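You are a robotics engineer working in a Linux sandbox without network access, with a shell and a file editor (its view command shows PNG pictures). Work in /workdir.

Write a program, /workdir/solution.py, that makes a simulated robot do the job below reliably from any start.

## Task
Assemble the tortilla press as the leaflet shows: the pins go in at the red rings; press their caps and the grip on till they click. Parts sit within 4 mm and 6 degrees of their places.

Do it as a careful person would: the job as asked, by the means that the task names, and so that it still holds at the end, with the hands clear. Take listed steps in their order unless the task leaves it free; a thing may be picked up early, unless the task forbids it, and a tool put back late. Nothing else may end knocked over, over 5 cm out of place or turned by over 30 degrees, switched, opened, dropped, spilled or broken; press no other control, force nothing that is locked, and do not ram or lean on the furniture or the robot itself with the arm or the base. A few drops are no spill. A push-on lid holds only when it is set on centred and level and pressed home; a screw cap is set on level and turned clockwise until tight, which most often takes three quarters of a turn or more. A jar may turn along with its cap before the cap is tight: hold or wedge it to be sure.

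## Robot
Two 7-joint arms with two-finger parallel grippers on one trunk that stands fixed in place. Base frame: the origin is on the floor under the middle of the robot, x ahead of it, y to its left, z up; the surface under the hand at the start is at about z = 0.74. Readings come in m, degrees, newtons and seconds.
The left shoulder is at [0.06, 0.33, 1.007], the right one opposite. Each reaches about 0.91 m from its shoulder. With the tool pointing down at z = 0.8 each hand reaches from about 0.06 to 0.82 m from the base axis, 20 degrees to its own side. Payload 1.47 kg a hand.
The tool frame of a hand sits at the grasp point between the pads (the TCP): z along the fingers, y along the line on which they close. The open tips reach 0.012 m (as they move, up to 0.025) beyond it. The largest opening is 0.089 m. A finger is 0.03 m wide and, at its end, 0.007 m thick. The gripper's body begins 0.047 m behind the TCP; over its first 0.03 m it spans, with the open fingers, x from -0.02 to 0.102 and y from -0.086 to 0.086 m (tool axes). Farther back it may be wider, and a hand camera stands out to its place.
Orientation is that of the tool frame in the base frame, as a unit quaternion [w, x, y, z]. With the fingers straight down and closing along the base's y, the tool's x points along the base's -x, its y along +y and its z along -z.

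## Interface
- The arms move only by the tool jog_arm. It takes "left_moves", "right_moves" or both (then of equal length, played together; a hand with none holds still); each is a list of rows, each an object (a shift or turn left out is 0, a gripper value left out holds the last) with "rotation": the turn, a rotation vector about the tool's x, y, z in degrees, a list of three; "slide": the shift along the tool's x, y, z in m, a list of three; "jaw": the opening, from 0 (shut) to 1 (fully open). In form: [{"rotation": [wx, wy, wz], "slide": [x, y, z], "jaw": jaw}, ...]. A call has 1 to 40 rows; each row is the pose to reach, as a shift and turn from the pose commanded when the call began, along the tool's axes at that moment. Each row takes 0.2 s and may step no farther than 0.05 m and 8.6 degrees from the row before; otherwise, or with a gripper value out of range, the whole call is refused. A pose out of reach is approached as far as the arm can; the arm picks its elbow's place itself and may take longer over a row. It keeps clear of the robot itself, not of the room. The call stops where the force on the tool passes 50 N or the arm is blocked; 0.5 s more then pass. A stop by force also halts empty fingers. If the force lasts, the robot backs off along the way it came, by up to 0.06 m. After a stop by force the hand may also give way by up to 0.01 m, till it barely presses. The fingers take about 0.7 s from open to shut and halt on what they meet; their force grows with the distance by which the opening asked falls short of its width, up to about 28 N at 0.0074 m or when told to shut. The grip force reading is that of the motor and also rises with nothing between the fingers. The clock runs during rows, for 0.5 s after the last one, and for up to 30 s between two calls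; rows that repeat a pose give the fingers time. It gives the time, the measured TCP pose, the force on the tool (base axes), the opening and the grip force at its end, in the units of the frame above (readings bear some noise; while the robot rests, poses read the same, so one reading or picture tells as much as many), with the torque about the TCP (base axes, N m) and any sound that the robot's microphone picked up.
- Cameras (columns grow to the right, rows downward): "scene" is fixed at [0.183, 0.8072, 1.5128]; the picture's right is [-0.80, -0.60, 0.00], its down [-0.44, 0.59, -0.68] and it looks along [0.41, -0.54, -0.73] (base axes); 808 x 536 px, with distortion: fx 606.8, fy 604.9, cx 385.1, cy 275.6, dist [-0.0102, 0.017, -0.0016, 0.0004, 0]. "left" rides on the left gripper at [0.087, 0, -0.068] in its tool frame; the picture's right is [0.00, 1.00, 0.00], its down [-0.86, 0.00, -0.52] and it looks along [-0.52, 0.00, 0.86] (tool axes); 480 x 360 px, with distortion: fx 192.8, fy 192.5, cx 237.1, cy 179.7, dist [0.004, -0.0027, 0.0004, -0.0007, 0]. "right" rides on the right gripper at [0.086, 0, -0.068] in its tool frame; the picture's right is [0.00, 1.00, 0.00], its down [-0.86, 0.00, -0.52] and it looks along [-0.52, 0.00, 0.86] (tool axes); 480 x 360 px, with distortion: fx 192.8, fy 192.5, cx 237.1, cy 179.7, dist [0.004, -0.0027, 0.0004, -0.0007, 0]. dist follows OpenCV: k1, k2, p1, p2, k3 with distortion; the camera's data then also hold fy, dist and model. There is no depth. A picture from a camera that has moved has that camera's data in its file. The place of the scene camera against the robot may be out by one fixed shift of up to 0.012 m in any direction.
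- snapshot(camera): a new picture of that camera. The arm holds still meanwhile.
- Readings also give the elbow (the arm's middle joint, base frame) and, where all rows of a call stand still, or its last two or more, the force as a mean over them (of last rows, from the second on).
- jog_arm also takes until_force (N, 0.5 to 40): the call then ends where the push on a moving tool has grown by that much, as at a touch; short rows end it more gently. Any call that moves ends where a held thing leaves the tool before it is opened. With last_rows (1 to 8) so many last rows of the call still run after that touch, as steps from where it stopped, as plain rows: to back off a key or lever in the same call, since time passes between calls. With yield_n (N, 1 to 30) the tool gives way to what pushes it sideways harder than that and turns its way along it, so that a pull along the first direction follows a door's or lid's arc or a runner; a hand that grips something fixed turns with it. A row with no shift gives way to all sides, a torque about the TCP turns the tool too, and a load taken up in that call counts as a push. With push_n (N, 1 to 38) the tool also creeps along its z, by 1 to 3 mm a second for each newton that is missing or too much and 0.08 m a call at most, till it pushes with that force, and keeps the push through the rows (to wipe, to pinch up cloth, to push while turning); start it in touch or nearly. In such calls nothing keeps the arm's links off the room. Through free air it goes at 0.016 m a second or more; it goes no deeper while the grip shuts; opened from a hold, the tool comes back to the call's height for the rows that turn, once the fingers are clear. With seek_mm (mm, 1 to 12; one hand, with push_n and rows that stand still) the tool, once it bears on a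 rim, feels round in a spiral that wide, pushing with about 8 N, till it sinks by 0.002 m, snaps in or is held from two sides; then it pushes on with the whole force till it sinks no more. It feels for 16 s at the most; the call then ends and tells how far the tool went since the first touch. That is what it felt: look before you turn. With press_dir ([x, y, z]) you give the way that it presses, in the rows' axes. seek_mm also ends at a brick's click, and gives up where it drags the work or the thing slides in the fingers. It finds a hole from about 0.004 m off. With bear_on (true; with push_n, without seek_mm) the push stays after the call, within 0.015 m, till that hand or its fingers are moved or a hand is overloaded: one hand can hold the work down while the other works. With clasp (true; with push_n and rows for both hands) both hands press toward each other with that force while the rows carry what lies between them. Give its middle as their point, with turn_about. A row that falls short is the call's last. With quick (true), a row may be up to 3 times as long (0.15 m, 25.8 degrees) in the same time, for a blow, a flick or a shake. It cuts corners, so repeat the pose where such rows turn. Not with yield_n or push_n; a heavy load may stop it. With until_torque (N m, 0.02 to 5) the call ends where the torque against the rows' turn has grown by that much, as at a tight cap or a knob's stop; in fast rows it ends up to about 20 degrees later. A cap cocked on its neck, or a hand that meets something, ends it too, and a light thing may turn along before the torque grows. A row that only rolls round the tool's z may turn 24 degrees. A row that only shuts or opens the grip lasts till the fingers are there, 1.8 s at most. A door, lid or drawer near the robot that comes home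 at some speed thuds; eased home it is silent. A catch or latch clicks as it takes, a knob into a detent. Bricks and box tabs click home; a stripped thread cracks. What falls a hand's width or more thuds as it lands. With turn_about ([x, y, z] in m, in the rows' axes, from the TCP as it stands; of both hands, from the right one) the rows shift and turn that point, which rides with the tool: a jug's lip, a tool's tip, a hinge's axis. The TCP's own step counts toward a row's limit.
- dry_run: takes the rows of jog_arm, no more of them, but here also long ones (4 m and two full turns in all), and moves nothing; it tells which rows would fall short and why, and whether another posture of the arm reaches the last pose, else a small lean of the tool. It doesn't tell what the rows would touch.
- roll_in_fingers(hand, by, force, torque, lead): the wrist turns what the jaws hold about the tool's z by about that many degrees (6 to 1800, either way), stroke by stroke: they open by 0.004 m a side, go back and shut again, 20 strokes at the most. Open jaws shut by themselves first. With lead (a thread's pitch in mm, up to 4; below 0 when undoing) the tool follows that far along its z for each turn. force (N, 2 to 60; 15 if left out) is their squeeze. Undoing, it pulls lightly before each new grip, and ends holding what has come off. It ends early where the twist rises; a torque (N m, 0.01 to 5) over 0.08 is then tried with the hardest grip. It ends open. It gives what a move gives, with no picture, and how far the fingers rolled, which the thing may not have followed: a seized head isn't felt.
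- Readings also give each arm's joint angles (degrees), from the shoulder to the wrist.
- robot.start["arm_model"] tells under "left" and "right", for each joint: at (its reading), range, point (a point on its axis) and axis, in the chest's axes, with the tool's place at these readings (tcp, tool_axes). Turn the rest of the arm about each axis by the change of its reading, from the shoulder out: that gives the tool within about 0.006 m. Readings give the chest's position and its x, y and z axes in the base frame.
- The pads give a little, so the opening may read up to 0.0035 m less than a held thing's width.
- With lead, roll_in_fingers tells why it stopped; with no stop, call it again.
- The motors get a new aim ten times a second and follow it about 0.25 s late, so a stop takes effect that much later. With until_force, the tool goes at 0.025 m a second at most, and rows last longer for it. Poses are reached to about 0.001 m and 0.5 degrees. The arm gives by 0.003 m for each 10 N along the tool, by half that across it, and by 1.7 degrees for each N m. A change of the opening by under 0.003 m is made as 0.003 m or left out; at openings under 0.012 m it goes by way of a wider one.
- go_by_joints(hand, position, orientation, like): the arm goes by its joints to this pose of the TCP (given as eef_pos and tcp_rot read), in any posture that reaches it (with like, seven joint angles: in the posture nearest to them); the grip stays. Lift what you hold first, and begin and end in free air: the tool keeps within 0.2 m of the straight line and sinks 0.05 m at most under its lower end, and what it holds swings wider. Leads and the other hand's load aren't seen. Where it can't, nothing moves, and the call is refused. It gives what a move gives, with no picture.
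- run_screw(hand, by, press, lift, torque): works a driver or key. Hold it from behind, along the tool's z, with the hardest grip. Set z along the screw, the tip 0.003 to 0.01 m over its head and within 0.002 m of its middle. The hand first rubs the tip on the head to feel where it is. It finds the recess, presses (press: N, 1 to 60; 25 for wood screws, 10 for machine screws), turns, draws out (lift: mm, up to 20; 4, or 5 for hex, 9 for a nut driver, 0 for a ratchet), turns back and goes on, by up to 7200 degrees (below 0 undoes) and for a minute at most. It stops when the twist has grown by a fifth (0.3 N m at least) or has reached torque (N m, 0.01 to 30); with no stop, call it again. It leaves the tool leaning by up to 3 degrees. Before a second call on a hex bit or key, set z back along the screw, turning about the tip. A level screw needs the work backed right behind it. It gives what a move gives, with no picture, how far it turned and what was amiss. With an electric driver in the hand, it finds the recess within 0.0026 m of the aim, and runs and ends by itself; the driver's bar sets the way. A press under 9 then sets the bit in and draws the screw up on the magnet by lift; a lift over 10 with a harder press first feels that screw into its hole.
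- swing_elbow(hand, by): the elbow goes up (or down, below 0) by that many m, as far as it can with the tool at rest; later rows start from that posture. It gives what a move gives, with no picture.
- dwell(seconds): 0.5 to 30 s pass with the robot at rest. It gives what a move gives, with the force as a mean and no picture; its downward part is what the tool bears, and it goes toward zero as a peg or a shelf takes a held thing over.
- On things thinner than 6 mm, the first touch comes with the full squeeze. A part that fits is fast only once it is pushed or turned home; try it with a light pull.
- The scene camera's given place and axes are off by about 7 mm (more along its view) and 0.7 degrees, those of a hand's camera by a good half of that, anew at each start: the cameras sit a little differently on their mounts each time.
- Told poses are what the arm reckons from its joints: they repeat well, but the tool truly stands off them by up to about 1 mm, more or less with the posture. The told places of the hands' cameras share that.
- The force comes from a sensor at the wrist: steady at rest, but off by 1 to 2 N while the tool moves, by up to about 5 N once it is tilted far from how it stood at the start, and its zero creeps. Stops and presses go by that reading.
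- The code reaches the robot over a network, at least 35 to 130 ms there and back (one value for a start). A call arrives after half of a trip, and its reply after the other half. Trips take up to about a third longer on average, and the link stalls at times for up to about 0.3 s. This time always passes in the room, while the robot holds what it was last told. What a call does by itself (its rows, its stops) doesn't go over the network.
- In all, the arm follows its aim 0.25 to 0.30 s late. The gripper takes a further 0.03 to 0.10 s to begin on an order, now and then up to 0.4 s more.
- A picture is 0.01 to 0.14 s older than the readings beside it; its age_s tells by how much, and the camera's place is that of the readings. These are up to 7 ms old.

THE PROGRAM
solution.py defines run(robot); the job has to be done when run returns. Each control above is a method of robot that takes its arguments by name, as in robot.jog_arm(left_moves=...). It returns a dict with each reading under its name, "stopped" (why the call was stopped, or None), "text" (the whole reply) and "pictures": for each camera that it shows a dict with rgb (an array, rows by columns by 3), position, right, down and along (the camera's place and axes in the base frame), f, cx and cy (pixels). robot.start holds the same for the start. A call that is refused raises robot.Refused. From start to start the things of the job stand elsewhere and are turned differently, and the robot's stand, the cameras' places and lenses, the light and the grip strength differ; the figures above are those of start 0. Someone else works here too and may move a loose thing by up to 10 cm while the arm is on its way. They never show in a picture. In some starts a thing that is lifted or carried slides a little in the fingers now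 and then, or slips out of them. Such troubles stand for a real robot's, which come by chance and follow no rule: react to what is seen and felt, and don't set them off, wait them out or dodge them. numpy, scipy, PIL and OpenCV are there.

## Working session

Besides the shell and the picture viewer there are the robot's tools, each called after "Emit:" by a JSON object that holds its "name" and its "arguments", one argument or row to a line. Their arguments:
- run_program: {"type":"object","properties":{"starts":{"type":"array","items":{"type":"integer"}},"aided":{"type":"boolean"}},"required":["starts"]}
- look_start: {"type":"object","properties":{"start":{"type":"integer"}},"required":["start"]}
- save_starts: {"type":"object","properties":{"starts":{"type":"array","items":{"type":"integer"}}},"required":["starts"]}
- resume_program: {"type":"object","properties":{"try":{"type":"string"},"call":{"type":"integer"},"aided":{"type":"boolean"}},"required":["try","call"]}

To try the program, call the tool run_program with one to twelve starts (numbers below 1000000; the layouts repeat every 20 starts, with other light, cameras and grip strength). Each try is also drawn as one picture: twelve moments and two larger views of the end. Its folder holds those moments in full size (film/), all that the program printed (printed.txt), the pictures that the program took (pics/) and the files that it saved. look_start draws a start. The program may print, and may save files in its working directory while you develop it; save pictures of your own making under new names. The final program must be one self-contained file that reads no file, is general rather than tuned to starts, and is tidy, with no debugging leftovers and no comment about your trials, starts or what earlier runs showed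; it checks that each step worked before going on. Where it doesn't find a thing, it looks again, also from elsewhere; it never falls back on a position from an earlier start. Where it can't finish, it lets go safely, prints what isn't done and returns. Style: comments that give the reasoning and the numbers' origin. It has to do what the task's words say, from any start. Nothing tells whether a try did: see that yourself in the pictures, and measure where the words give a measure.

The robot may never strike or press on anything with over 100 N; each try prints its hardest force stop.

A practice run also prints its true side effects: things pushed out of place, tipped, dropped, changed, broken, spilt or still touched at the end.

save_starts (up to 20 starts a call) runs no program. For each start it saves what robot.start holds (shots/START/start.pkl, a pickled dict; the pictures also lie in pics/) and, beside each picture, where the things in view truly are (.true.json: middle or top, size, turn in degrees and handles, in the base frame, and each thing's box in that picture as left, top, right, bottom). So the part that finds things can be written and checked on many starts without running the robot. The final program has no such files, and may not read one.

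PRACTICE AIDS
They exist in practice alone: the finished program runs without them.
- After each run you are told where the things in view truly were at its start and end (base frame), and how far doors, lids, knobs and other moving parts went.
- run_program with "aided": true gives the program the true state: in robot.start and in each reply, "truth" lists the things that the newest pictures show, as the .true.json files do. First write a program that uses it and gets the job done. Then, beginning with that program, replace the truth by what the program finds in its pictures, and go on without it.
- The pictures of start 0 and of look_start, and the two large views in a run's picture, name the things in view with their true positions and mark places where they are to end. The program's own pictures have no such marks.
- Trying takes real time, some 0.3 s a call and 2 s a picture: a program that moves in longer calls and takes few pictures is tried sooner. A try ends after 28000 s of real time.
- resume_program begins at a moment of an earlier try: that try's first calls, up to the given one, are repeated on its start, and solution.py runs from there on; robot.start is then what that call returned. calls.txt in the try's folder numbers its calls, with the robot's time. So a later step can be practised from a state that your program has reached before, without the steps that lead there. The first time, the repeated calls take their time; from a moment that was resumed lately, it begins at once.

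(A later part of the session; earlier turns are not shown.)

```bash
cd /workdir; cat src/c_vision.py
```

```text
# ------------------------------------------------------------------------------------------ vision

class Camera:
    """What has been learnt about one hand camera: its offset from the told place, and its colours."""

    def __init__(self):
        self.offset = np.eye(4)
        self.wood = np.zeros(3)


class View:
    """One picture, with the hands that were in the way when it was taken."""

    def __init__(self, picture, camera, opening, other_hand=None):
        self.camera = camera
        self.image = cv2.GaussianBlur(picture["rgb"].astype(np.float32), (0, 0), 0.6)
        axes = np.c_[picture["right"], picture["down"], picture["along"]]
        self.told = pose_of(picture["position"], Rotation.from_matrix(axes))
        self.tool = self.told @ inv(TOLD_MOUNT)
        self.focal = np.array([picture["f"], picture.get("fy", picture["f"])])
        self.centre = np.array([picture["cx"], picture["cy"]])
        self.distortion = picture.get("dist", (0,) * 5)
        self.hands = [(hand_shape(opening, False), self.tool)] + ([other_hand] if other_hand else [])
        self.height, self.width = self.image.shape[:2]

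    @property
    def pose(self):
        return self.told @ self.camera.offset

    @property
    def eye(self):
        return self.pose[:3, 3]

    def moved(self, tool, other_hands):
        """The same camera at another tool pose with the jaws open, to tell what it would show."""
        view = copy.copy(self)
        view.told, view.hands = tool @ TOLD_MOUNT, [(hand_shape(OPEN, False), tool)] + other_hands
        return view

    def pixels(self, points):
        local = carry(inv(self.pose), points)
        x, y = (np.clip(local[..., i] / np.maximum(local[..., 2], 1e-3), -2, 2) for i in (0, 1))
        k1, k2, p1, p2, k3 = self.distortion
        r2 = x * x + y * y
        radial = 1 + r2 * (k1 + r2 * (k2 + r2 * k3))
        return np.stack([x * radial + 2 * p1 * x * y + p2 * (r2 + 2 * x * x),
                         y * radial + p1 * (r2 + 2 * y * y) + 2 * p2 * x * y], -1) * self.focal + self.centre

    def shows(self, points, obstacles):
        """Which points are in the picture and not hidden; the gripper's body fills the last rows."""
        pixels = self.pixels(points)
        seen = ((pixels > 4) & (pixels < (self.width - 5, 0.89 * self.height))).all(-1)
        for (shape, pose), grown in [(h, 1.2 * MM) for h in self.hands] + [(o, 0) for o in obstacles]:
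            if seen.any():
                back = inv(pose)
                seen[seen] = ~shape.hides(carry(back, self.eye), carry(back, points[seen]), grown)
        return seen

    @cached_property
    def tints(self):
        """Log red/green, log green/blue and log green: a colour cast only adds a constant to them."""
        logs = np.log(self.image + 8)
        return np.dstack([logs[..., 0] - logs[..., 1], logs[..., 1] - logs[..., 2], logs[..., 1]])

    def likeness(self, colour, pixels):
        """How much the picture has the named colour at these pixels (0 to 1), against the bench's wood.

        The limits lie halfway between the values that the materials show under different lights.
        """
        red, yellow, bright = np.moveaxis(sample(self.tints, pixels) - self.camera.wood, -1, 0)
        grey = ramp(red + yellow, -0.1, -0.25)
        if colour == "wood":
            return ramp(np.abs(red), 0.12, 0.07) * ramp(np.abs(yellow), 0.14, 0.08) * ramp(bright, -0.9, -0.6)
        if colour == "tan":
            return ramp(yellow + 0.2 * np.maximum(bright, 0), 0.04, 0.1) * ramp(red - yellow, 0.1, 0.03)
        if colour == "brown":
            return ramp(red - yellow / 2, 0.08, 0.17) * ramp(red - 2 * yellow, 0.8, 0.6)
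        if colour == "red":
            return ramp(red - 2 * yellow, 0.5, 0.8)
        if colour == "dark":
            return np.maximum(grey * ramp(bright, 0.2, -0.05), ramp(bright, -0.7, -1) * ramp(red, 0.1, 0))
        if colour == "white":
            return grey * ramp(bright, 0.0, 0.15)
        if colour == "steel":
            return grey * ramp(bright, -1.3, -0.9)
        return grey


def sample(image, pixels, interpolation=cv2.INTER_LINEAR):
    pixels = pixels.astype(np.float32)
    return cv2.remap(image, pixels[..., 0], pixels[..., 1], interpolation, borderMode=cv2.BORDER_REPLICATE)


def scan_lines(view, points, tangents, reach):
    """Lines across model edges, `reach` pixels each way in half pixels.

    Also returns the edges' directions, and how far each moves along its line per metre of its point.
    """
    pixels = view.pixels(points)
    along = unit(view.pixels(points + tangents * 1e-4) - pixels)
    across = np.c_[-along[:, 1], along[:, 0]]
    rates = ((view.pixels(points + 1e-5 * np.eye(3)[:, None]) - pixels) * across).sum(2).T / 1e-5
    return pixels[:, None] + np.arange(-reach, reach + 0.01, 0.5)[:, None] * across[:, None], along, rates


def edge_profiles(view, points, tangents, reach, by_hue=None):
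    """The rates of some edges, and along each scan the contrast (0 if no edge) and the exact offset.

    Edges marked `by_hue` ignore brightness: the highlight on a steel shaft outshines its outline.
    """
    line, along, rates = scan_lines(view, points, tangents, reach + 1)
    profile = sum(sample(view.image, line + k * along[:, None], cv2.INTER_CUBIC) for k in (-1.3, 0, 1.3)) / 3
    if by_hue is not None:
        hue = 700 * profile[by_hue] / (profile[by_hue].sum(2, keepdims=True) + 30)
        profile[by_hue] = hue - hue.mean(2, keepdims=True)
    slope = norm(profile[:, 2:] - profile[:, :-2], axis=2)
    before, middle, after = slope[:, :-2], slope[:, 1:-1], slope[:, 2:]
    peak = (middle >= before) & (middle > after)
    between_steps = 0.25 * (before - after) / np.minimum(before - 2 * middle + after, -1e-6)
    return rates, peak * middle, np.arange(-reach, reach + 0.01, 0.5) + peak * between_steps


def nearest_edges(contrast, exact, reach):
    """Pick one edge from each scan: any clear one will do, so contrast counts little above 25."""
    merit = np.minimum(contrast, 25 + 0.1 * contrast) * np.exp(-(exact / reach) ** 2)
    best = np.arange(len(merit)), merit.argmax(1)
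    return exact[best], contrast[best]


def visible_edges(view, shape, pose, obstacles, creases=True):
    """Indices of the outline and crease points that the view shows, about 3 pixels apart or more."""
    rays = carry(inv(pose), view.eye) - shape.points
    toward = unit(rays)
    a, b = (toward * shape.normal_a).sum(1), (toward * shape.normal_b).sum(1)
    edge = ((a > 0) != (b > 0)) | (creases & shape.sharp & (np.minimum(a, b) > 0.15))
    length = shape.lengths * norm(np.cross(toward, shape.tangents), axis=1) * view.focal[0] / norm(rays, axis=1)
    index = np.flatnonzero(edge & (shape.rank < length / 3))
    lifted = shape.points[index] + 1.5 * MM * toward[index]  # so that an edge does not hide itself
    return index[view.shows(carry(pose, lifted), [(shape, pose)] + obstacles)]


def scan_part(view, part, pose, index, reach):
    """The scans across a part's edges, with their rates by the part's pose and the camera's offset."""
    local = part.shape.points[index]
    points = carry(pose, local)
    tangents = part.shape.tangents[index] @ pose[:3, :3].T
    rates, *scans = edge_profiles(view, points, tangents, reach, part.kind.steel[index])
    in_part, in_camera = rates @ pose[:3, :3], rates @ view.pose[:3, :3]
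    by_pose = np.c_[in_part, np.cross(local, in_part)]
    by_camera = -np.c_[in_camera, np.cross(carry(inv(view.pose), points), in_camera)]
    return scans, by_pose, by_camera


def colour_steps(view, part, pose, index, reach):
    """Along each scan, how much more of the part's colour lies just inside than just outside."""
    shape, turn = part.shape, pose[:3, :3].T
    line, _, rates = scan_lines(view, carry(pose, shape.points[index]), shape.tangents[index] @ turn, reach + 2)
    colour = np.where(part.kind.steel[index, None], *(view.likeness(c, line) for c in ("steel", part.kind.colour)))
    colour = cv2.blur(colour.astype(np.float32), (5, 1))
    outward = np.sign((rates * ((shape.normal_a + shape.normal_b)[index] @ turn)).sum(1))
    return (colour[:, :-8] - colour[:, 8:]) * outward[:, None]


def in_place(offsets, contrast, reach):
    """1 for a clear edge just where the model has it, less for faint ones and for outliers."""
    return ramp(contrast, 3, 13) / (1 + (offsets / (0.3 * reach)) ** 2) ** 2


def edge_equations(view, part, pose, index, reach):
    """Residuals, weights and rates for a least-squares step."""
    scans, by_pose, by_camera = scan_part(view, part, pose, index, reach)
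    offsets, contrast = nearest_edges(*scans, reach)
    # Edges are good to 0.4 pixel, but the errors along one part are worth only some 60 independent ones.
    weights = in_place(offsets, contrast, reach) / 0.4 ** 2 * min(1, 60 / len(index))
    return offsets, weights, by_pose, by_camera


def spread(pose, about, millimetres, degrees):
    """A pose's likely errors along and round the axes of `about`, as six columns in its own axes."""
    relative = inv(pose) @ about
    turn, place = relative[:3, :3], relative[:3, 3]
    adjoint = np.block([[turn, np.cross(place, turn.T).T], [np.zeros((3, 3)), turn]])
    return adjoint * np.r_[np.multiply(millimetres, MM), np.radians(degrees)]


def on_level(pose):
    """The spread for a part that lies on something level: free to slide and turn, not to tip."""
    return spread(pose, frame(*pose[:3, 3]), (9, 9, 0.3), (0.1, 0.1, 7))


def vote_pose(part, pose, errors, view, obstacles):
    """Try a grid over the three largest of the `errors`, and take the pose with most edges in place."""
    for scale in (1, 0.25):
        index = visible_edges(view, part.shape, pose, obstacles)
        if len(index) < 8:
            break
        index = index[::len(index) // 150 + 1]
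        effect = scan_part(view, part, pose, index, 1)[1] @ errors * scale
        loosest = np.argsort(np.abs(effect).mean(0))[3:]
        grid = box(*[np.linspace(-1000, 1000, 13)] * 3)
        moves = grid @ effect[:, loosest].T
        reach = int(min(np.abs(moves).max(), 50)) + 2
        contrast = scan_part(view, part, pose, index, reach)[0][0]
        width = max(1.5, np.abs(effect[:, loosest]).mean() / 4)  # in half pixels; bridges the grid's steps
        votes = cv2.GaussianBlur(ramp(contrast, 5, 20).astype(np.float32), (0, 1), width) * 2.5 * width
        votes = np.minimum(votes, 1) ** 2
        rim = np.isin(index, visible_edges(view, part.shape, pose, obstacles, creases=False))
        votes += rim[:, None] * colour_steps(view, part, pose, index, reach)
        slots = np.clip((2 * (moves + reach)).round().astype(int), 0, votes.shape[1] - 1)
        # By their leverage, the few points on a bar's ends get as much say as the many on its sides.
        effect = effect[:, loosest]
        say = (effect @ inv(effect.T @ effect + 0.25 * np.eye(3)) * effect).sum(1) / 3
        score = votes[np.arange(len(index)), slots] @ say - 0.01 * (grid ** 2).sum(1)
        pose = pose @ twist(errors[:, loosest] @ grid[score.argmax()] * scale)
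    return pose


def fit_pose(part, start, errors, views, obstacles):
    """Move the model from `start` until its edges lie on those in the views: vote, then Gauss-Newton."""
    prior = inv(errors @ errors.T)
    pose = vote_pose(part, start, errors, views[0], obstacles)
    for round_, reach in enumerate((3, 3, 2, 1.5, 1.5)):
        if round_ % 3 == 0:
            shown = [visible_edges(view, part.shape, pose, obstacles) for view in views]
        matrix, vector = prior.copy(), -prior @ untwist(inv(start) @ pose)
        for view, index in zip(views, shown):
            if len(index):
                offsets, weights, rates, _ = edge_equations(view, part, pose, index, reach)
                matrix += rates.T @ (rates * weights[:, None])
                vector += rates.T @ (weights * offsets)
        pose = pose @ twist(np.linalg.solve(matrix, vector))
    return pose


def agreement(part, pose, views, obstacles):
    """How well the views bear out a pose (0 to 1): edges in place, times colour in place.

    The long edges of a bar still fit when it has slid along itself, so the edges that fix x and
    those that fix y are counted apart, and the worse of the two has half the say.
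    """
    hits, shares, colours = [], [], []
    for view in views:
        index = visible_edges(view, part.shape, pose, obstacles, creases=False)  # in shade, creases vanish
        if len(index):
            scans, rates, _ = scan_part(view, part, pose, index, 3)
            hits.append(in_place(*nearest_edges(*scans, 3), 3))
            shares.append(unit(rates[:, :3])[:, :2] ** 2)
        inside = carry(pose, part.kind.inside)
        inside = inside[view.shows(inside, obstacles)]
        if len(inside):
            pixels = view.pixels(inside)[None]
            # In some lights the tan parts can hardly be told from the bench.
            woody = 0.45 * view.likeness("wood", pixels) * (part.kind.colour == "tan")
            colours.append(np.maximum(view.likeness(part.kind.colour, pixels), woody)[0])
    if not colours or sum(map(len, hits)) < 8:
        return 0.0
    hits, shares = np.concatenate(hits), np.vstack(shares)
    worse = ((hits @ shares + hits.mean()) / (shares.sum(0) + 1)).min()
    return float(np.sqrt(hits.mean() * worse) * ramp(np.concatenate(colours).mean(), 0.15, 0.6))


def bore_shade(part, pose, view, obstacles):
    """How much darker than its rim the middle of the front face is (log ratio), or None if it is hidden."""
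    half, diameter = part.kind.bore
    middle, rim = (carry(pose, rod([(half, size)], 12)) for size in (0.45 * diameter, diameter + 4))
    if unit(carry(inv(pose), view.eye))[0] < 0.35 or view.shows(np.vstack([middle, rim]), obstacles).mean() < 0.8:
        return None
    grey = view.image.mean(2)
    inner, outer = (np.median(sample(grey, view.pixels(points)[None])) for points in (middle, rim))
    return float(np.log((outer + 4) / (inner + 4)))


def calibrate_on_fingers(views):
    """Shift a camera until the outline of its own open fingers is where the pictures have it.

    The told place is several millimetres out. The fingers are black, so the brightest value of each
    pixel over all views gives them the best contrast.
    """
    view, camera = views[0], views[0].camera
    image, view.image = view.image, np.max([v.image for v in views], axis=0)
    x, y, tip = PAD_HALF_WIDTH, OPEN / MM / 2 - 0.1, 10.7  # the rounded tip looks 1.3 mm short
    back = y + PAD_THICKNESS
    lines = (((-x, y, tip - 3), (-x, y, tip - 33), 14, (0, -1, 0)),
             ((3 - x, y, tip), (x - 5, y, tip), 8, (0, -1, 0)),
             ((x, y + 2.5, tip), (x, back - 1.5, tip), 4, (0, 0, 1)),
             ((x, back, tip - 2), (x, back, tip - 11), 6, (0, 1, 0)))
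    rows = np.array([np.array([point * MM, unit(np.subtract(end, start)), outward]) * (1, k, 1)
                     for k in (1, -1) for start, end, count, outward in lines
                     for point in np.linspace(start, end, count)])
    points = carry(view.tool, rows[:, 0])
    tangents, outward = (rows[:, i] @ view.tool[:3, :3].T for i in (1, 2))
    pixels = view.pixels(points)
    across = unit(view.pixels(points + tangents * 1e-4) - pixels)[:, ::-1] * (-1, 1)
    across *= np.sign(((view.pixels(points + outward * 1e-4) - pixels) * across).sum(1))[:, None]
    # First a plain search over 16 mm each way, for dark inside the outline and bright outside.
    shifts = box(*[np.linspace(-16, 16, 27)] * 3)
    moved = view.pixels(points - shifts[:, None] @ view.pose[:3, :3].T)
    shade = cv2.GaussianBlur(np.log(view.image.mean(2) + 20), (0, 0), 1.2)
    step = np.clip(sample(shade, moved + 1.5 * across) - sample(shade, moved - 1.5 * across), -0.5, 0.5)
    camera.offset = camera.offset @ frame(*shifts[step.mean(1).argmax()])
    for reach in (3, 2, 1.5, 1.5):
        rates, *scans = edge_profiles(view, points, tangents, reach)
        offsets, contrast = nearest_edges(*scans, reach)
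        weights = (contrast > 12) / (1 + (offsets / (0.3 * reach)) ** 2)
        shift = np.linalg.lstsq(-rates @ view.pose[:3, :3] * weights[:, None], offsets * weights, rcond=None)
        camera.offset = camera.offset @ frame(*shift[0])
    view.image = image


def calibrate_on_parts(parts, views):
    """Fit the cameras' offsets and the parts' poses to all the views at once.

    The fingers have fixed where each camera sees its TCP, to under a millimetre; what is left is
    mainly a turn about that point, which the task puts at some tenths of a degree.
    """
    cameras = list({id(view.camera): view.camera for view in views}.values())
    starts = [part.pose for part in parts] + [camera.offset for camera in cameras]
    spreads = [on_level(part.pose) for part in parts]
    spreads += [spread(TOLD_MOUNT, np.eye(4), (0.3,) * 3, (0.5,) * 3) for _ in cameras]
    priors = [inv(errors @ errors.T) for errors in spreads]
    poses = list(starts)
    for reach in (7, 6, 5, 4, 3, 3, 2, 2, 1.5):
        matrix, vector = np.zeros((6 * len(poses),) * 2), np.zeros(6 * len(poses))
        for k, (start, pose, prior) in enumerate(zip(starts, poses, priors)):
            matrix[6 * k:6 * k + 6, 6 * k:6 * k + 6] = prior
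            vector[6 * k:6 * k + 6] = -prior @ untwist(inv(start) @ pose)
        for view, (k, part) in itertools.product(views, enumerate(parts)):
            index = visible_edges(view, part.shape, part.pose, [(p.shape, p.pose) for p in parts if p != part])
            if len(index):
                offsets, weights, *rates = edge_equations(view, part, part.pose, index, reach)
                c = len(parts) + cameras.index(view.camera)
                slots, rates = np.r_[6 * k:6 * k + 6, 6 * c:6 * c + 6], np.hstack(rates)
                matrix[np.ix_(slots, slots)] += rates.T @ (rates * weights[:, None])
                vector[slots] += rates.T @ (weights * offsets)
        poses = [pose @ twist(step) for pose, step in zip(poses, np.linalg.solve(matrix, vector).reshape(-1, 6))]
        for part, pose in zip(parts, poses):
            part.pose = pose
        for camera, pose in zip(cameras, poses[len(parts):]):
            camera.offset = pose


# A plan of all that the arms can reach, for the search: rows run along x, columns along y.
CELL = 2.5 * MM
PLAN = np.dstack(np.meshgrid(np.arange(0.25, 1.05, CELL), np.arange(-0.55, 0.8, CELL), indexing="ij"))


def cell_of(points):
    return (points[..., :2] - PLAN[0, 0]) / CELL


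def read_plan(layer, points):
    cells = np.clip(cell_of(points).round().astype(int), 0, np.subtract(PLAN.shape[:2], 1))
    return layer[cells[..., 0], cells[..., 1]]


def plan_view(views, colour, heights, covers=()):
    """The views' likeness to a colour (or with None their tints), laid on a surface of given heights.

    Hands and the (shape, pose) `covers` are left out. Near, steep views count most. Returns the
    mean and where there is one.
    """
    points = np.dstack([PLAN, np.broadcast_to(heights, PLAN.shape[:2])])
    total = weight = 0
    for view in views:
        valid = np.zeros((view.height, view.width), np.uint8)
        valid[2:int(0.89 * view.height), 2:-2] = 1
        for shape, pose in view.hands + list(covers):
            for solid in shape.solids:
                corners = carry(pose, solid)
                if carry(inv(view.pose), corners)[:, 2].min() > 0.01:
                    cv2.fillConvexPoly(valid, cv2.convexHull(view.pixels(corners).astype(np.int32)), 0)
        valid = cv2.erode(valid, np.ones((5, 5), np.uint8))
        pixels = view.pixels(points)
        share = sample(valid, pixels, cv2.INTER_NEAREST) / norm(points - view.eye, axis=2) ** 3
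        layer = view.likeness(colour, pixels) if colour else sample(view.tints, pixels)
        total = total + share[..., None] * np.atleast_3d(layer)
        weight = weight + share
    return np.squeeze(total / np.maximum(weight, 1e-9)[..., None]).astype(np.float32), weight > 0


def learn_wood(views):
    """Take the bench's colour in one camera: the median of the warm tints that cover most of it."""
    tints, seen = plan_view(views, None, BENCH)
    tints = tints[seen & (PLAN[..., 0] > 0.4) & (PLAN[..., 0] < 0.8)]
    warm = (tints[:, 0] > 0.08) & (tints[:, 0] < 0.35) & (tints[:, 1] > 0.15) & (tints[:, 1] < 0.5)
    views[0].camera.wood = np.median(tints[warm & (tints[:, 2] > 4)], axis=0).astype(np.float32)


def outline_matches(layer, rectangles, allowed, count):
    """The best (score, cell, yaw) for an outline: the colour inside it, less that in a band round it."""
    corners = [box((x0, x1), (y0, y1), (0,)) for x0, x1, y0, y1 in rectangles]
    radius = norm(np.vstack(corners), axis=1).max()
    half = int(radius / CELL) + 6
    best, best_yaw = np.full(layer.shape, -1, np.float32), np.zeros(layer.shape)
    for yaw in np.arange(0, 360, 4 if radius > 0.05 else 10):
        inner = np.zeros((2 * half + 1,) * 2, np.uint8)
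        for rectangle in corners:
            cells = carry(frame(yaw=yaw), rectangle)[:, 1::-1] / CELL + half
            cv2.fillConvexPoly(inner, cv2.convexHull((16 * cells).astype(np.int32)), 1, shift=4)
        band = cv2.dilate(inner, np.ones((9, 9), np.uint8)) - inner
        score = cv2.filter2D(layer, -1, (inner / inner.sum() - band / band.sum()).astype(np.float32))
        best_yaw[score > best] = yaw
        best = np.maximum(best, score)
    best[~allowed] = -1
    matches = []
    for _ in range(count):
        cell = np.unravel_index(best.argmax(), best.shape)
        if best[cell] > 0.15:
            matches.append((best[cell], cell, best_yaw[cell]))
        best[norm(PLAN - PLAN[cell], axis=2) < max(0.02, radius / 4)] = -1
    return matches
```

```bash
cd /workdir; cat src/d_world.py
```

```text
# ------------------------------------------------------------------------------------------- world

# In a good view a true pose reaches an agreement of 0.5 to 0.9, and a false one seldom passes 0.35.
# A grazing view past the fingers gives less, and can only bear out a pose that is already known.
SURE, CONVINCING, FAIR = 0.55, 0.4, 0.25


class World:
    """Where everything is, as far as the pictures have shown it."""

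    def __init__(self):
        pin, cap = pin_kind(), cap_kind()
        self.base, self.lid = Part("base", base_kind()), Part("lid", lid_kind())
        self.lever, self.grip = Part("lever", lever_kind()), Part("grip", grip_kind())
        self.pins, self.caps = [Part("pin", pin) for _ in "12"], [Part("cap", cap) for _ in "12"]
        self.parts = [self.base, self.lid, self.lever, self.grip, *self.pins, *self.caps]
        self.rest = Part("pin rest", rest_kind())
        self.peg = Part("peg", Kind(Shape(self.lever.shape.solids[1:], spacing=2 * MM), "tan", [], (0,)))
        self.mounted = []  # what rides on the base
        self.room = [(Shape([box((200, 1200), (-800, 1000), (-50, 0))], spacing=1), frame(z=BENCH))]
        self.inland = self.bare = None  # distances from the bench's edge, and from all that is not wood

    def things(self, *without):
        """The (shape, pose) of the parts and the pin rest, as far as they are known."""
        return [(part.shape, part.pose) for part in self.parts + [self.rest]
                if part.pose is not None and part not in without]

    def obstacles(self, *without):
        return self.things(*without) + self.room

    def map_room(self, views):
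        """Find the bench top and the leaflet that stands on it."""
        def hull_of(mask, share=1.0):
            """The hull of the largest patch, and of those with at least that share of its area."""
            mask = cv2.morphologyEx(mask.astype(np.uint8), cv2.MORPH_OPEN, np.ones((5, 5), np.uint8))
            patches = cv2.findContours(mask, cv2.RETR_EXTERNAL, cv2.CHAIN_APPROX_SIMPLE)[0]
            large = [p for p in patches if cv2.contourArea(p) >= share * max(map(cv2.contourArea, patches))]
            return cv2.convexHull(np.vstack(large)) if large else None

        def depth_in(mask):
            return cv2.distanceTransform(np.pad(mask, 1), cv2.DIST_L2, 5)[1:-1, 1:-1] * CELL

        wood = plan_view(views, "wood", BENCH)[0] > 0.5
        bench = hull_of(wood, 0.15)  # the base may cut the bare wood in two
        if bench is None:
            raise Setback("the bench is not to be seen")
        top = cv2.fillConvexPoly(np.zeros(PLAN.shape[:2], np.uint8), bench, 1)
        # A pipe runs up the back wall and stands 0.08 m into the bench: keep in front of that.
        wall = PLAN[bench[:, 0, 1].max(), 0, 0] - 0.085
        self.room[1:] = [(Shape([box((0, 300), (-800, 1000), (0, 800))], spacing=1), frame(wall, 0, BENCH))]
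        sheet = hull_of((plan_view(views, "white", BENCH)[0] > 0.5) & (PLAN[..., 0] > wall - 0.3))
        if sheet is not None:
            # The leaflet's foot is the longest side of the white patch that faces the robot.
            ends = cv2.approxPolyDP(sheet, 2, True)[:, 0, ::-1] * CELL + PLAN[0, 0]
            sides = [(a, b) for a, b in zip(ends, np.roll(ends, 1, axis=0))
                     if abs(b[0] - a[0]) < 0.6 * abs(b[1] - a[1]) and a[0] + b[0] < 2 * ends[:, 0].mean()]
            if sides:
                a, b = sorted(max(sides, key=lambda side: norm(side[1] - side[0])), key=lambda end: end[1])
                half = norm(b - a) / MM / 2
                span = (min(-half, half - 420) if half < 180 else -half) - 10, max(half, 420 - half) + 10
                # It is an A3 sheet, 265 mm high, that leans back by at least 100 mm.
                wedge = np.vstack([box((0, 250), span, (0,)), box((100, 130), span, (270,))])
                pose = frame(*(a + b) / 2, BENCH, heading(b - a) - 90)
                self.room.append((Shape([wedge], spacing=0.02), pose))
        points = np.dstack([PLAN, np.full(PLAN.shape[:2], BENCH + 0.002)])
        for shape, pose in self.room[1:]:
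            top[shape.distance(carry(inv(pose), points)) < 0] = 0
        self.inland = depth_in(top)
        self.bare = depth_in(top & cv2.medianBlur(wood.astype(np.uint8), 9))  # the median drops plank joints

    def relief(self, part):
        """The height of what a part could lie on, over the plan."""
        heights = np.full(PLAN.shape[:2], BENCH, np.float32)
        solids = [carry(other.pose, solid) for other in (self.base, self.lid, self.lever)
                  if other.pose is not None and other is not part and not other.hand
                  for solid in other.shape.solids]
        for solid in sorted(solids, key=lambda corners: corners[:, 2].max()):
            outline = cv2.convexHull(cell_of(solid)[:, ::-1].round().astype(np.int32))
            cv2.fillConvexPoly(heights, outline, float(solid[:, 2].max()))
        return heights

    def riders(self, part, pose):
        """The parts that would go along with `part` to a new pose, and where they would be."""
        if part is not self.base:
            return {}
        return {rider: pose @ inv(part.pose) @ rider.pose for rider in self.mounted if not rider.hand}

    def put(self, part, pose):
        for moved, its_pose in {part: pose, **self.riders(part, pose)}.items():
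            moved.pose, moved.last_place = its_pose, its_pose[:2, 3]

    def best_fit(self, part, guesses, views, errors=on_level, count=3):
        """Fit from each guess, in the `count` views that show it best; the best (agreement, pose)."""
        results = [(0.0, None)]
        for guess in guesses:
            riders = self.riders(part, guess)
            others = self.things(part, *riders) + [(rider.shape, pose) for rider, pose in riders.items()]
            inside = carry(guess, part.kind.inside)
            worth = [view.shows(inside, others).mean() ** 2 / norm(view.eye - guess[:3, 3]) for view in views]
            chosen = [views[k] for k in np.argsort(worth)[::-1][:count] if worth[k] > 0]
            if chosen:
                pose = fit_pose(part, guess, errors(guess), chosen, others)
                results.append((agreement(part, pose, chosen, others), pose))
        return max(results, key=lambda result: result[0])

    def refit(self, part, guess, views, firm, loose):
        """Fit with small errors, unless the views plainly say that the part has shifted by large ones."""
        near = self.best_fit(part, [guess], views, lambda _: firm)
        far = self.best_fit(part, [guess], views, lambda _: loose) if near[0] < SURE else near
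        return far if far[0] > max(near[0] + 0.08, FAIR) else near

    def search(self, part, views, count=3, least=CONVINCING):
        """Find a loose part anywhere on the bench, with at least that agreement. Returns whether it was found."""
        kind, family = part.kind, {"grey": "dark"}
        outlines, colour = kind.outlines, kind.colour
        if part is self.base and self.lid in self.mounted:  # the lid hides the base's plate
            outlines, colour = [([np.eye(4)], PLATE_TOP + 17, self.lid.kind.outlines[0][2])], "tan"
        others = [other for other in self.parts if other is not part and other.pose is not None
                  and not (part is self.base and other in self.mounted)]
        alike = [(other.shape, other.pose) for other in others
                 if family.get(other.kind.colour, other.kind.colour) == family.get(colour, colour)]
        relief = self.relief(part) if part is not self.base else np.full(PLAN.shape[:2], BENCH)
        candidates = []
        for rests, height, rectangles in outlines:
            layer = plan_view(views, colour, relief + height * MM, alike)[0]
            for score, cell, yaw in outline_matches(layer, rectangles, self.inland > 0.005, 8):
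                candidates.append((score, [frame(*PLAN[cell], relief[cell], yaw + turn) @ rest
                                           for turn in kind.turns for rest in rests]))
        best, found, leading = least, None, 0
        for score, guesses in sorted(candidates, key=lambda candidate: -candidate[0]):
            if score < leading * (0.85 if best > SURE else 0.6):
                break
            fit, pose = self.best_fit(part, guesses, views, count=count)
            middle = carry(pose, part.kind.inside.mean(0)) if fit > best else None
            if fit > best and all(other.shape.distance(carry(inv(other.pose), middle)) > 0 for other in others):
                best, found, leading = fit, pose, score
        if found is not None:
            self.put(part, found)
            part.front_known = kind.bore is None and part is not self.lever
        return found is not None

    def recognise(self, part, views):
        """Measure a loose part where it is thought to be, or else search the views for it."""
        fit, pose = self.best_fit(part, [] if part.pose is None else [part.pose], views)
        if fit < SURE and self.search(part, views, least=max(CONVINCING, fit + 0.1)):
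            return True
        if fit > CONVINCING:
            self.put(part, pose)
        return fit > CONVINCING

    def front_signs(self, part, guess, view):
        """Fit a part; returns the agreement, the pose, and the signs for (+) or against that way round.

        The lever is told by its peg. A cap or the grip has a chamfer at its rear, and a shade at its
        front: 0.9 or more in a cap's bore, about 0.4 in the grip's, and under 0.25 on a closed end.
        """
        (fit, pose), (turned_fit, turned) = (self.best_fit(part, [guess @ frame(yaw=turn)], [view]) for turn in (0, 180))
        others = self.things(part)
        if max(fit, turned_fit) < CONVINCING or pose is None or turned is None:
            return 0.0, guess, 0.0
        if part is self.lever:
            signs = agreement(self.peg, pose, [view], others) - agreement(self.peg, turned, [view], others)
        else:
            shade = bore_shade(part, pose, view, others)
            signs = fit - turned_fit + (0 if shade is None else shade / 2 - 0.15)
        return max(fit, turned_fit), pose, signs

    def take_stock(self, views):
        """Measure or find all loose parts, and the pin rest."""
        for part in self.parts:
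            if part not in self.mounted and not part.hand:
                self.recognise(part, views)
        # The rest lies under the middle of a pin's shaft, 27 mm to one side.
        guesses = [frame(*carry(pin.pose, np.array([55, side, 0]) * MM)[:2], BENCH, heading(pin.pose[:, 0]))
                   for pin in self.pins if pin.pose is not None and pin not in self.mounted and not pin.hand
                   for side in (27, -27)]
        fit, pose = self.best_fit(self.rest, guesses, views)
        if fit > FAIR or self.rest.pose is None:
            self.rest.pose = pose
```

```bash
cd /workdir; cat src/e_arms.py src/f_planner.py
```

```text
# -------------------------------------------------------------------------------------------- arms

FINGERS_DOWN = np.diag([-1.0, 1, -1, 1])  # with the camera looking along x


def tool_at(place, spin=0.0, lean=(0.0, 0.0)):
    """A tool pose: fingers down, the camera facing `spin`, then leant by a rotation vector's x and y."""
    turn = Rotation.from_rotvec([*lean, 0], degrees=True) * Rotation.from_euler("z", spin, degrees=True)
    return pose_of(place, turn) @ FINGERS_DOWN


def spin_and_lean(tool):
    fingers = tool[:3, 2]
    lean = unit(np.cross(-UP, fingers))[:2] * np.degrees(np.arccos(np.clip(-fingers[2], -1, 1)))
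    return heading((inv(tool_at((0, 0, 0), 0, lean)) @ tool)[:, 0] * (1, -1, 1, 1)), lean


def shoulder(hand):
    return np.array([0.06, 0.33 * SIDE[hand], 1.007])


def posture(hand, tools):
    """Estimate the shoulder-to-wrist distance, the last joint's angle, the wrist and the raised elbow.

    Lengths are those of robot.start["arm_model"]: upper arm 0.298, forearm 0.351 with its axis 13
    degrees off that line, and the wrist 0.247 behind the TCP and 0.076 beside the tool's axis.
    """
    axis = tools[..., :3, 2]
    flange = tools[..., :3, 3] - 0.247 * axis - shoulder(hand)

    def across(vector):
        return vector - (vector * axis).sum(-1, keepdims=True) * axis

    def rising(vector, pitch):
        return np.concatenate([unit(vector[..., :2]) * np.cos(pitch), np.sin(pitch)], -1)

    outward = offset = unit(across(flange))
    for _ in range(3):
        wrist = flange - 0.076 * offset
        span = norm(wrist, axis=-1, keepdims=True)
        bend = np.arccos(np.clip((span ** 2 + 0.351 ** 2 - 0.298 ** 2) / (2 * span * 0.351), -1, 1))
        pitch = np.arcsin(wrist[..., 2:] / span) - bend
        # The elbow swings a little to keep the wrist outward.
        offset = unit(across(rising(wrist, pitch - np.radians(13))) + 0.35 * outward)
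    roll = np.arctan2((tools[..., :3, 1] * offset).sum(-1), (tools[..., :3, 0] * offset).sum(-1))
    elbow = wrist - 0.351 * rising(wrist, pitch)
    return span[..., 0], SIDE[hand] * np.degrees(roll), wrist + shoulder(hand), elbow + shoulder(hand)


def limb(hand, tools):
    """Points along the camera, the hand and the forearm."""
    wrist, elbow = (point[..., None, :] for point in posture(hand, tools)[2:])
    on_hand = carry(tools, np.array([(0.08, 0, -0.08), (0, 0, -0.09), (0, 0, -0.17), (0, 0, -0.25)]))
    return np.concatenate([on_hand, wrist + (elbow - wrist) * np.c_[[0, 0.25, 0.5, 0.75, 1]]], -2)


class Arms:
    """The robot's readings and its plain moves."""

    def __init__(self, robot):
        self.robot = robot
        self.tool, self.opening, self.force, self.roll = {}, {}, {}, {}
        self.failed = {hand: [] for hand in SIDE}  # poses that proved out of reach
        self.clicked = False
        self.read(robot.start)

    def read(self, reply):
        for hand in SIDE:
            w, x, y, z = reply[f"{hand}_tcp_rot"]
            self.tool[hand] = pose_of(reply[f"{hand}_eef_pos"], Rotation.from_quat([x, y, z, w]))
            self.opening[hand] = reply[f"{hand}_width"]
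            self.force[hand] = np.array(reply.get(f"{hand}_mean force", reply[f"{hand}_force"]))
            self.roll[hand] = reply[f"{hand}_joint angles"][6]
        self.clicked |= any(sound in str(reply.get("heard")) for sound in ("snap", "click"))
        return reply.get("stopped")

    def strain(self, hand, tools):
        """A cost for poses near the end of the reach (0.649) or of the last joint, or far from upright."""
        span, roll = posture(hand, tools)[:2]
        lean = np.degrees(np.arccos(np.clip(-tools[..., 2, 2], -1, 1)))
        cost = 1.5 * ramp(span, 0.55, 0.635) ** 2 + ramp(np.abs(roll), 110, 168) ** 2 + 0.4 * (lean / 45) ** 2
        out = (span > 0.635) | (span < 0.27) | (np.abs(roll) > 168) | (lean > 56)
        for pose in self.failed[hand]:
            out |= norm(tools[..., :3, :] - pose[:3], axis=-2) @ (1, 1, 1, 6) < 0.9
        return np.where(out, np.inf, cost)

    def rows(self, hand, poses):
        rows, last = [], np.zeros(3)
        for pose in poses:
            step = untwist(inv(self.tool[hand]) @ pose)
            turn = np.degrees(step[3:])
            last = min((turn, turn - 360 * unit(turn)), key=lambda option: norm(option - last))
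            rows.append({"slide": step[:3].tolist(), "rotation": last.tolist()})
        return rows

    def follow(self, hand, waypoints, opening=None, pace=0.035, **options):
        """Go through the waypoints at `pace` metres a row. Returns why the move stopped, or None."""
        poses, last = [], self.tool[hand]
        for waypoint in waypoints:
            distance, angle = apart(last, waypoint)
            count = int(max(distance / pace, angle / 7.5)) + 1
            poses += [between(last, waypoint, (k + 1) / count) for k in range(count)]
            last = waypoint
        while poses:
            chunk, poses = poses[:30], poses[30:]
            rows = self.rows(hand, chunk + chunk[-1:] * 2)  # repeated rows let the arm settle
            if opening is not None:
                rows[0]["jaw"] = float(np.clip(opening / OPEN, 0, 1))
            stopped = self.read(self.robot.jog_arm(**{f"{hand}_moves": rows}, **options))
            distance, angle = apart(self.tool[hand], chunk[-1])
            if stopped or distance > 0.01 or angle > 5:
                return stopped or "the arm fell short"
        return None

    def set_jaw(self, hand, opening):
        self.read(self.robot.jog_arm(**{f"{hand}_moves": [{"jaw": float(np.clip(opening / OPEN, 0, 1))}] * 2}))

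    def shift_both(self, shifts):
        """Shift the aim of each hand, in the base frame, and read the forces at rest."""
        count = int(max(map(norm, shifts.values())) / 0.005) + 1
        moves = {f"{hand}_moves": [{"slide": (self.tool[hand][:3, :3].T @ shift * min(1, k / count)).tolist()}
                                   for k in range(1, count + 4)] for hand, shift in shifts.items()}
        return self.read(self.robot.jog_arm(**moves))

    def reaches(self, hand, waypoints):
        if len(waypoints) > 40:  # the most that one call takes
            waypoints = waypoints[1:-4:2] + waypoints[-4:]
        reply = self.robot.dry_run(**{f"{hand}_moves": self.rows(hand, waypoints)})
        return "fall short" not in reply["text"]

    def raise_elbow(self, hand):
        self.read(self.robot.swing_elbow(hand=hand, by=0.2))

    def reset_posture(self, hand):
        """Long turns make the elbow drift inward: bring it up and a little out again, in free air."""
        tool = self.tool[hand]
        bearing = -SIDE[hand] * heading(tool[:3, 3] - shoulder(hand))
        x, y, z, w = Rotation.from_matrix(tool[:3, :3]).as_quat()
        like = [float(bearing - 20), 20, 25, 100, -10, 75, float(posture(hand, tool)[1])]
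        with contextlib.suppress(self.robot.Refused):
            self.read(self.robot.go_by_joints(hand=hand, position=tool[:3, 3].tolist(), orientation=[w, x, y, z],
                                              like=like))

    def arc(self, hand, start, goal):
        """Poses from one to the other, spinning the way round that the last joint allows."""
        (spin, lean), (end_spin, end_lean) = spin_and_lean(start), spin_and_lean(goal)
        expected = SIDE[hand] * (posture(hand, goal)[1] - self.roll[hand])
        turn = expected + wrap(end_spin - spin - expected)
        count = int(max(norm(goal[:3, 3] - start[:3, 3]) / 0.03, (abs(turn) + norm(end_lean - lean)) / 13)) + 1
        return [tool_at(start[:3, 3] + share * (goal[:3, 3] - start[:3, 3]), spin + share * turn,
                        lean + share * (end_lean - lean)) for share in np.linspace(0, 1, count + 1)]



# ---------------------------------------------------------------------------------------- planning

SPARE, RELEASE = 9 * MM, 5 * MM  # the jaws open this much wider than a part, to take it and to leave it
HALF_HOVER, HOVER = frame(z=-20 * MM), frame(z=-45 * MM)  # the latter has the grasp point in mid-picture
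CRUISE = BENCH + 0.135  # what travels stays 24 mm over the tall posts, wherever they may have been put


class Seat:
    """A part's place in the press: `home` in the frame of the `anchor`, the part that takes it.

    stops:    the distances from home, in mm, at which the part halts for a look on its way in
    nearly:   from how far short of home the fingertips can push it the rest of the way
    landmark: for a part that goes in level, the thing that it meets first
    faces:    its outer face and, for a push fit, the one that the other hand must back, each as
              (part, pose in the press frame with x pointing inward, half its height)
    """

    def __init__(self, name, part, anchor, home, stops, nearly=3, landmark=None, faces=()):
        self.name, self.part, self.anchor, self.home = name, part, anchor, home
        self.stops, self.nearly, self.landmark, self.faces = np.array(stops) * MM, nearly * MM, landmark, faces
        self.axial, self.snaps, self.clicked = landmark is not None, len(faces) == 2, False
        self.lead_in = self.nearly + 17 * MM  # where the fingertips start

    @property
    def done(self):
        """A push fit clicks only at home; for the rest, 3 mm leave a margin to the task's 4."""
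        return self.clicked if self.snaps else self.misfit()[0] < 3 * MM

    @property
    def way(self):
        return (self.anchor.pose @ self.home)[:3, 0] if self.axial else -UP

    def target(self, short=0.0):
        """The part's pose `short` of home; a round part keeps the roll that it has."""
        pose = self.anchor.pose @ self.home
        if self.axial:
            turn = inv(pose) @ self.part.pose
            pose = pose @ frame(roll=np.degrees(np.arctan2(turn[2, 1] - turn[1, 2], turn[1, 1] + turn[2, 2])))
        return shifted(pose, -short * self.way)

    def misfit(self):
        """How far the part is short of home, how far it is off its line, and by what angle."""
        short = (self.target()[:3, 3] - self.part.pose[:3, 3]) @ self.way
        return (short, *apart(self.target(short), self.part.pose))


class Goal:
    """Where a part is to go: a stack of equally good poses, and the straight run into them.

    sight: a point in the part's frame that the hand's camera should see
    props: the poses, with their costs, in which the other hand could back the push
    """

    def __init__(self, poses, run_in, sight=None, props=None):
        self.poses, self.run_in, self.sight, self.props = poses, run_in, sight, props


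@lru_cache(maxsize=None)
def grasps_of(kind):
    """All directions from which a kind of part can be pinched, 15 degrees apart.

    Returns a typical tool pose for each, and for each the width and the poses and costs of its
    offsets: along the faces, and with the fingertips 0 to 12 mm past their middle.
    """
    typical, options = [], []
    for pinch, tilt, flip in itertools.product(kind.pinches, range(0, 360, 15), (0, 180)):
        turn, tip = frame(pitch=tilt) @ frame(yaw=flip), tip_reach(pinch.width)
        offsets = box(pinch.slides, (0,), range(0, 13, 2))
        poses = shifted(np.tile(turn, (len(offsets), 1, 1)),
                        offsets * (1, 0, 0) + (offsets[:, 2:] - tip) * turn[:3, 2])
        face = carry(inv(poses), pinch.face)
        covered = ((np.abs(face[..., 0]) < PAD_HALF_WIDTH * MM) & (face[..., 2] < tip)).mean(1)
        covered = np.minimum(covered / pinch.most_covered, 1)
        costs = 3 * (1 - covered) ** 2 + 10 * np.abs(face[..., 0].mean(1)) + 15 * (12 * MM - offsets[:, 2])
        typical.append(pinch.pose @ turn @ frame(z=6 * MM - tip))
        options.append((pinch.width, pinch.pose @ poses, np.where(covered > 0.35, costs, np.inf)))
    return np.array(typical), options


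@lru_cache(maxsize=None)
def fingertip_poses(half_height):
    """Poses of the shut hand that bear on an upright face at the origin and push along x, and costs.

    Leaning forward, the front edge of the tips meets the middle of the face. Leaning back, the
    fingers hook over its upper edge, which is less sure but reaches farther.
    """
    poses, costs = [], []
    for tilt, roll, flip in itertools.product((-30, -15, 15, 30, 45), range(-45, 46, 15), (1, -1)):
        contact, overlap = (0, 0) if tilt > 0 else (half_height * MM, (half_height + 4) * MM)
        poses.append(frame(roll=roll) @ frame(z=contact, pitch=-tilt) @ FINGERS_DOWN
                     @ frame(PAD_HALF_WIDTH * MM, 0, overlap - tip_reach(0), yaw=90 - 90 * flip))
        costs.append(0.4 * (tilt < 0) + 0.2 * (flip < 0))
    return np.array(poses), np.array(costs)


def tightness(gaps):
    """A cost for small clearances; the told poses and the fits are each good to about 1 mm."""
    return np.where(gaps < 1.5 * MM, np.inf, 0.6 * ramp(gaps, 6 * MM, 1.5 * MM) ** 2)


def crowding(hand, tools, other_tools):
    """A cost for how near the two arms come to each other, and for crossing them."""
    points, others = limb(hand, tools), limb(OTHER[hand], other_tools)
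    least = norm(points[..., None, :] - others[..., None, :, :], axis=-1).min((-2, -1))
    crossed = ramp(SIDE[hand] * (others[..., 2, 1] - points[..., 2, 1]), -0.03, 0.1)
    # The links touch when these points are 0.127 m apart.
    return np.where(least < 0.145, np.inf, 2 * ramp(least, 0.25, 0.135) ** 2 + 2 * crossed)


class Planner:
    """Chooses hands, grasps and places. Costs are near 0 for what is easy, and 1 or more for what is hard."""

    def __init__(self, world, arms):
        self.world, self.arms = world, arms

    def effort(self, hand, tools):
        """The strain of working at these poses, and of coming down to them from the cruising height."""
        costs = np.full(tools.shape[:-2], np.inf)
        steep = tools[..., 2, 2] < -0.5
        above = tools[steep] @ HOVER
        above[:, 2, 3] = np.maximum(above[:, 2, 3], CRUISE + 0.03)
        costs[steep] = np.maximum(self.arms.strain(hand, tools[steep]), self.arms.strain(hand, above))
        return costs

    def props(self, seat, face):
        """The clear poses in which shut fingertips can bear on a face of a push fit, and their costs."""
        _, pose, half_height = face
        pose = self.world.base.pose @ pose
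        poses, costs = fingertip_poses(half_height)
        obstacles = self.world.obstacles(*(part for part, _, _ in seat.faces))
        gaps = [min(gap(hand_shape(0), pose @ frame(-back) @ tips, obstacles, 0.01) for back in (0, seat.lead_in))
                for tips in poses]
        return pose @ poses, costs + tightness(np.array(gaps))

    def prop_costs(self, hand, props, other_tools):
        poses, costs = props
        return costs + self.effort(hand, poses) + crowding(hand, poses, other_tools[..., None, :, :])

    def tip_costs(self, front, back=None):
        """A table over the hand at the front face, its poses there, and the other hand's at the back."""
        costs = np.array([front[1] + self.effort(hand, front[0]) for hand in SIDE])
        if back is None:
            return costs
        return costs[..., None] + [self.prop_costs(OTHER[hand], back, front[0]) for hand in SIDE]

    def goal_for(self, seat):
        home, run_in = seat.anchor.pose @ seat.home, -seat.way * seat.stops[0]
        if not seat.axial:
            return Goal(home[None], run_in)
        # A pin or a cap may lie on any of its eight flats, so every roll about its axis is tried.
        poses = np.array([home @ frame(roll=roll) for roll in range(0, 360, 15)])
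        ahead = np.array([seat.part.shape.high[0] + 10 * MM, 0, 0])
        return Goal(poses, run_in, ahead, self.props(seat, seat.faces[1]) if seat.snaps else None)

    def goal_costs(self, goal, grasps):
        """A table over hands, the goal's poses and the grasps."""
        tools = goal.poses[:, None] @ grasps
        costs = np.array([np.maximum(self.effort(hand, tools), self.effort(hand, shifted(tools, goal.run_in)))
                          for hand in SIDE])
        # An arm that comes from the far side lies over the press, and leaves the other no room to watch.
        costs += np.array([1.5 * max(0, -side * unit(goal.run_in)[1]) for side in SIDE.values()])[:, None, None]
        if goal.sight is not None:
            _, down, along = carry(inv(grasps @ TOLD_MOUNT), goal.sight[None])[:, 0].T
            costs += 3 * ((down > 0.6 * along) | (down < -0.75 * along))
        if goal.props is not None:
            for table, hand in zip(costs, SIDE):
                able = np.isfinite(table)
                table[able] += self.prop_costs(OTHER[hand], goal.props, tools[able]).min(-1, initial=np.inf)
        return costs

    def transfer(self, part, start, goal, limit=np.inf):
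        """The best way to take a part from `start` to a goal: its cost, and (hand, grasp, width, end).

        A part that is already held keeps its hand and grasp.
        """
        obstacles = self.world.obstacles(part, *self.world.riders(part, start))
        if part.hand:
            typical, options = part.grasp[None], [(part.width, part.grasp[None], np.zeros(1))]
            taking = np.array([[0 if hand == part.hand else np.inf] for hand in SIDE])
        else:
            typical, options = grasps_of(part.kind)
            taking = np.array([self.effort(hand, start @ typical) for hand in SIDE])

        def best_offset(side, end, direction):
            width, grasps, costs = options[direction]
            end = goal.poses[end]
            # The hand is tested shut on its run in, and open on its ways to the part and from it.
            tests = [(hand_shape(width), shifted(end, share * goal.run_in), np.eye(4), obstacles)
                     for share in (0, 0.5, 1)]
            for pose, spare in [(end, RELEASE)] + [(start, SPARE)] * (not part.hand):
                around = obstacles + [(rider.shape, at) for rider, at in self.world.riders(part, pose).items()]
                tests += [(hand_shape(width + spare), pose, back, around) for back in (np.eye(4), HALF_HOVER, HOVER)]
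            tests.append((hand_shape(width + 14 * MM), np.eye(4), np.eye(4), [(part.shape, np.eye(4))]))
            hoped = np.where(np.isfinite(costs), 0.0, np.inf)
            for shape, pose, back, things in tests:
                able = np.isfinite(hoped)
                hoped[able] = np.maximum(hoped[able], tightness(corner_gaps(shape, pose @ grasps[able] @ back, things)))

            def exactly(k):
                least = min(gap(shape, pose @ grasps[k] @ back, things, 0.006) for shape, pose, back, things in tests)
                return tightness(least) - hoped[k], (list(SIDE)[side], grasps[k], width, end)

            return cheapest(costs + hoped, exactly, slack=0.2)

        return cheapest(taking[:, None] + self.goal_costs(goal, typical), best_offset, limit, slack=0.6)

    def free_poses(self, part):
        """Poses in which a part can be laid on bare bench, with room for the fingers round it."""
        lying = part.kind.outlines[0][0][0]
        poses = np.array([frame(0, 0, BENCH, yaw) @ lying for yaw in range(0, 360, 30)])
        places = PLAN[::12, ::12][self.world.bare[::12, ::12] > 0.03]
        poses = np.vstack([shifted(poses, (x, y, 0)) for x, y in places] or [poses[:0]])
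        corners = carry(poses, part.shape.corners)
        free = (read_plan(self.world.inland, corners) > 0.04) & (read_plan(self.world.bare, corners) > 0.01)
        poses = poses[free.all(1)]
        return poses[corner_gaps(part.shape, poses, self.world.things(part), 0.03) >= 0.03]

    def first_leg(self, part, goal):
        """The transfer to make now, and whether it ends at the goal or at a halfway place on the bench.

        A stop on the way lets the other hand take over, or the same one take the part another way.
        """
        direct, plan = self.transfer(part, part.pose, goal)
        detour = 1.5  # the cost put on handling a part twice
        if direct > detour + 1.5 and (goal.sight is not None or plan is None):
            typical, stages = grasps_of(part.kind)[0], self.free_poses(part)
            there = np.array([self.effort(hand, stages[:, None] @ typical) for hand in SIDE])
            taking = np.array([self.effort(hand, part.pose @ typical) for hand in SIDE])
            legs = [(there + ends[:, None]).min((0, 2)) for ends in (taking, self.goal_costs(goal, typical).min(1))]
            tried = itertools.count()

            def both_legs(k):
                if next(tried) > 25:
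                    return np.inf, None
                first, leg = self.transfer(part, part.pose, Goal(stages[k][None], 0.03 * UP), legs[0][k] + 2)
                second, onward = self.transfer(part, stages[k], goal, legs[1][k] + 2)
                return (first + second - legs[0][k] - legs[1][k] if leg and onward else np.inf), leg

            way = norm(stages[:, :3, 3] - part.pose[:3, 3], axis=1)
            leg = cheapest(legs[0] + legs[1] + way + detour, both_legs, direct - 0.6, slack=1.5)[1]
            if leg:
                return leg, False
        if plan is None:
            raise Setback(f"there is no way to take the {part.name}")
        return plan, True

    def press_effort(self, base, presses):
        """How hard it is to get both hands to the two faces of each push fit, with the base at that pose."""
        def props(face):
            tips, costs = fingertip_poses(face[2])
            tools = base @ face[1] @ tips
            return tools, np.where(corner_gaps(hand_shape(0), tools, self.world.room[1:]) < 0.01, np.inf, costs)

        return sum(self.tip_costs(*map(props, seat.faces)).min() for seat in presses)

    def better_station(self, presses):
        """A transfer that slides the base to where the hands can work on it, or None if it does well enough."""
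        world, base = self.world, self.world.base
        now = self.press_effort(base.pose, presses)
        if now < 1.5 * len(presses):
            return None
        steps = range(-100, 101, 20)
        poses = np.array([shifted(base.pose @ frame(yaw=yaw), shift) for shift in box(steps, steps, (0,))
                          for yaw in range(-20, 21, 10)])
        others = world.things(base, *world.mounted) + world.room[1:]
        poses = poses[(read_plan(world.inland, carry(poses, base.shape.corners)) > 0.015).all(1)
                      & (corner_gaps(base.shape, poses, others, 0.012) >= 0.012)]
        costs = [15 * distance + angle / 40 for distance, angle in (apart(base.pose, pose) for pose in poses)]

        def outcome(k):
            effort = self.press_effort(poses[k], presses)
            if effort + costs[k] > now - 0.5 or any(gap(base.shape, between(base.pose, poses[k], share), others)
                                                    < 0.01 for share in (0.5, 1)):
                return np.inf, None
            plan = self.transfer(base, base.pose, Goal(poses[k][None], np.zeros(3)))[1]
            return (effort if plan else np.inf), plan

        return cheapest(np.array(costs), outcome, now, slack=0.5 * len(presses))[1]
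```

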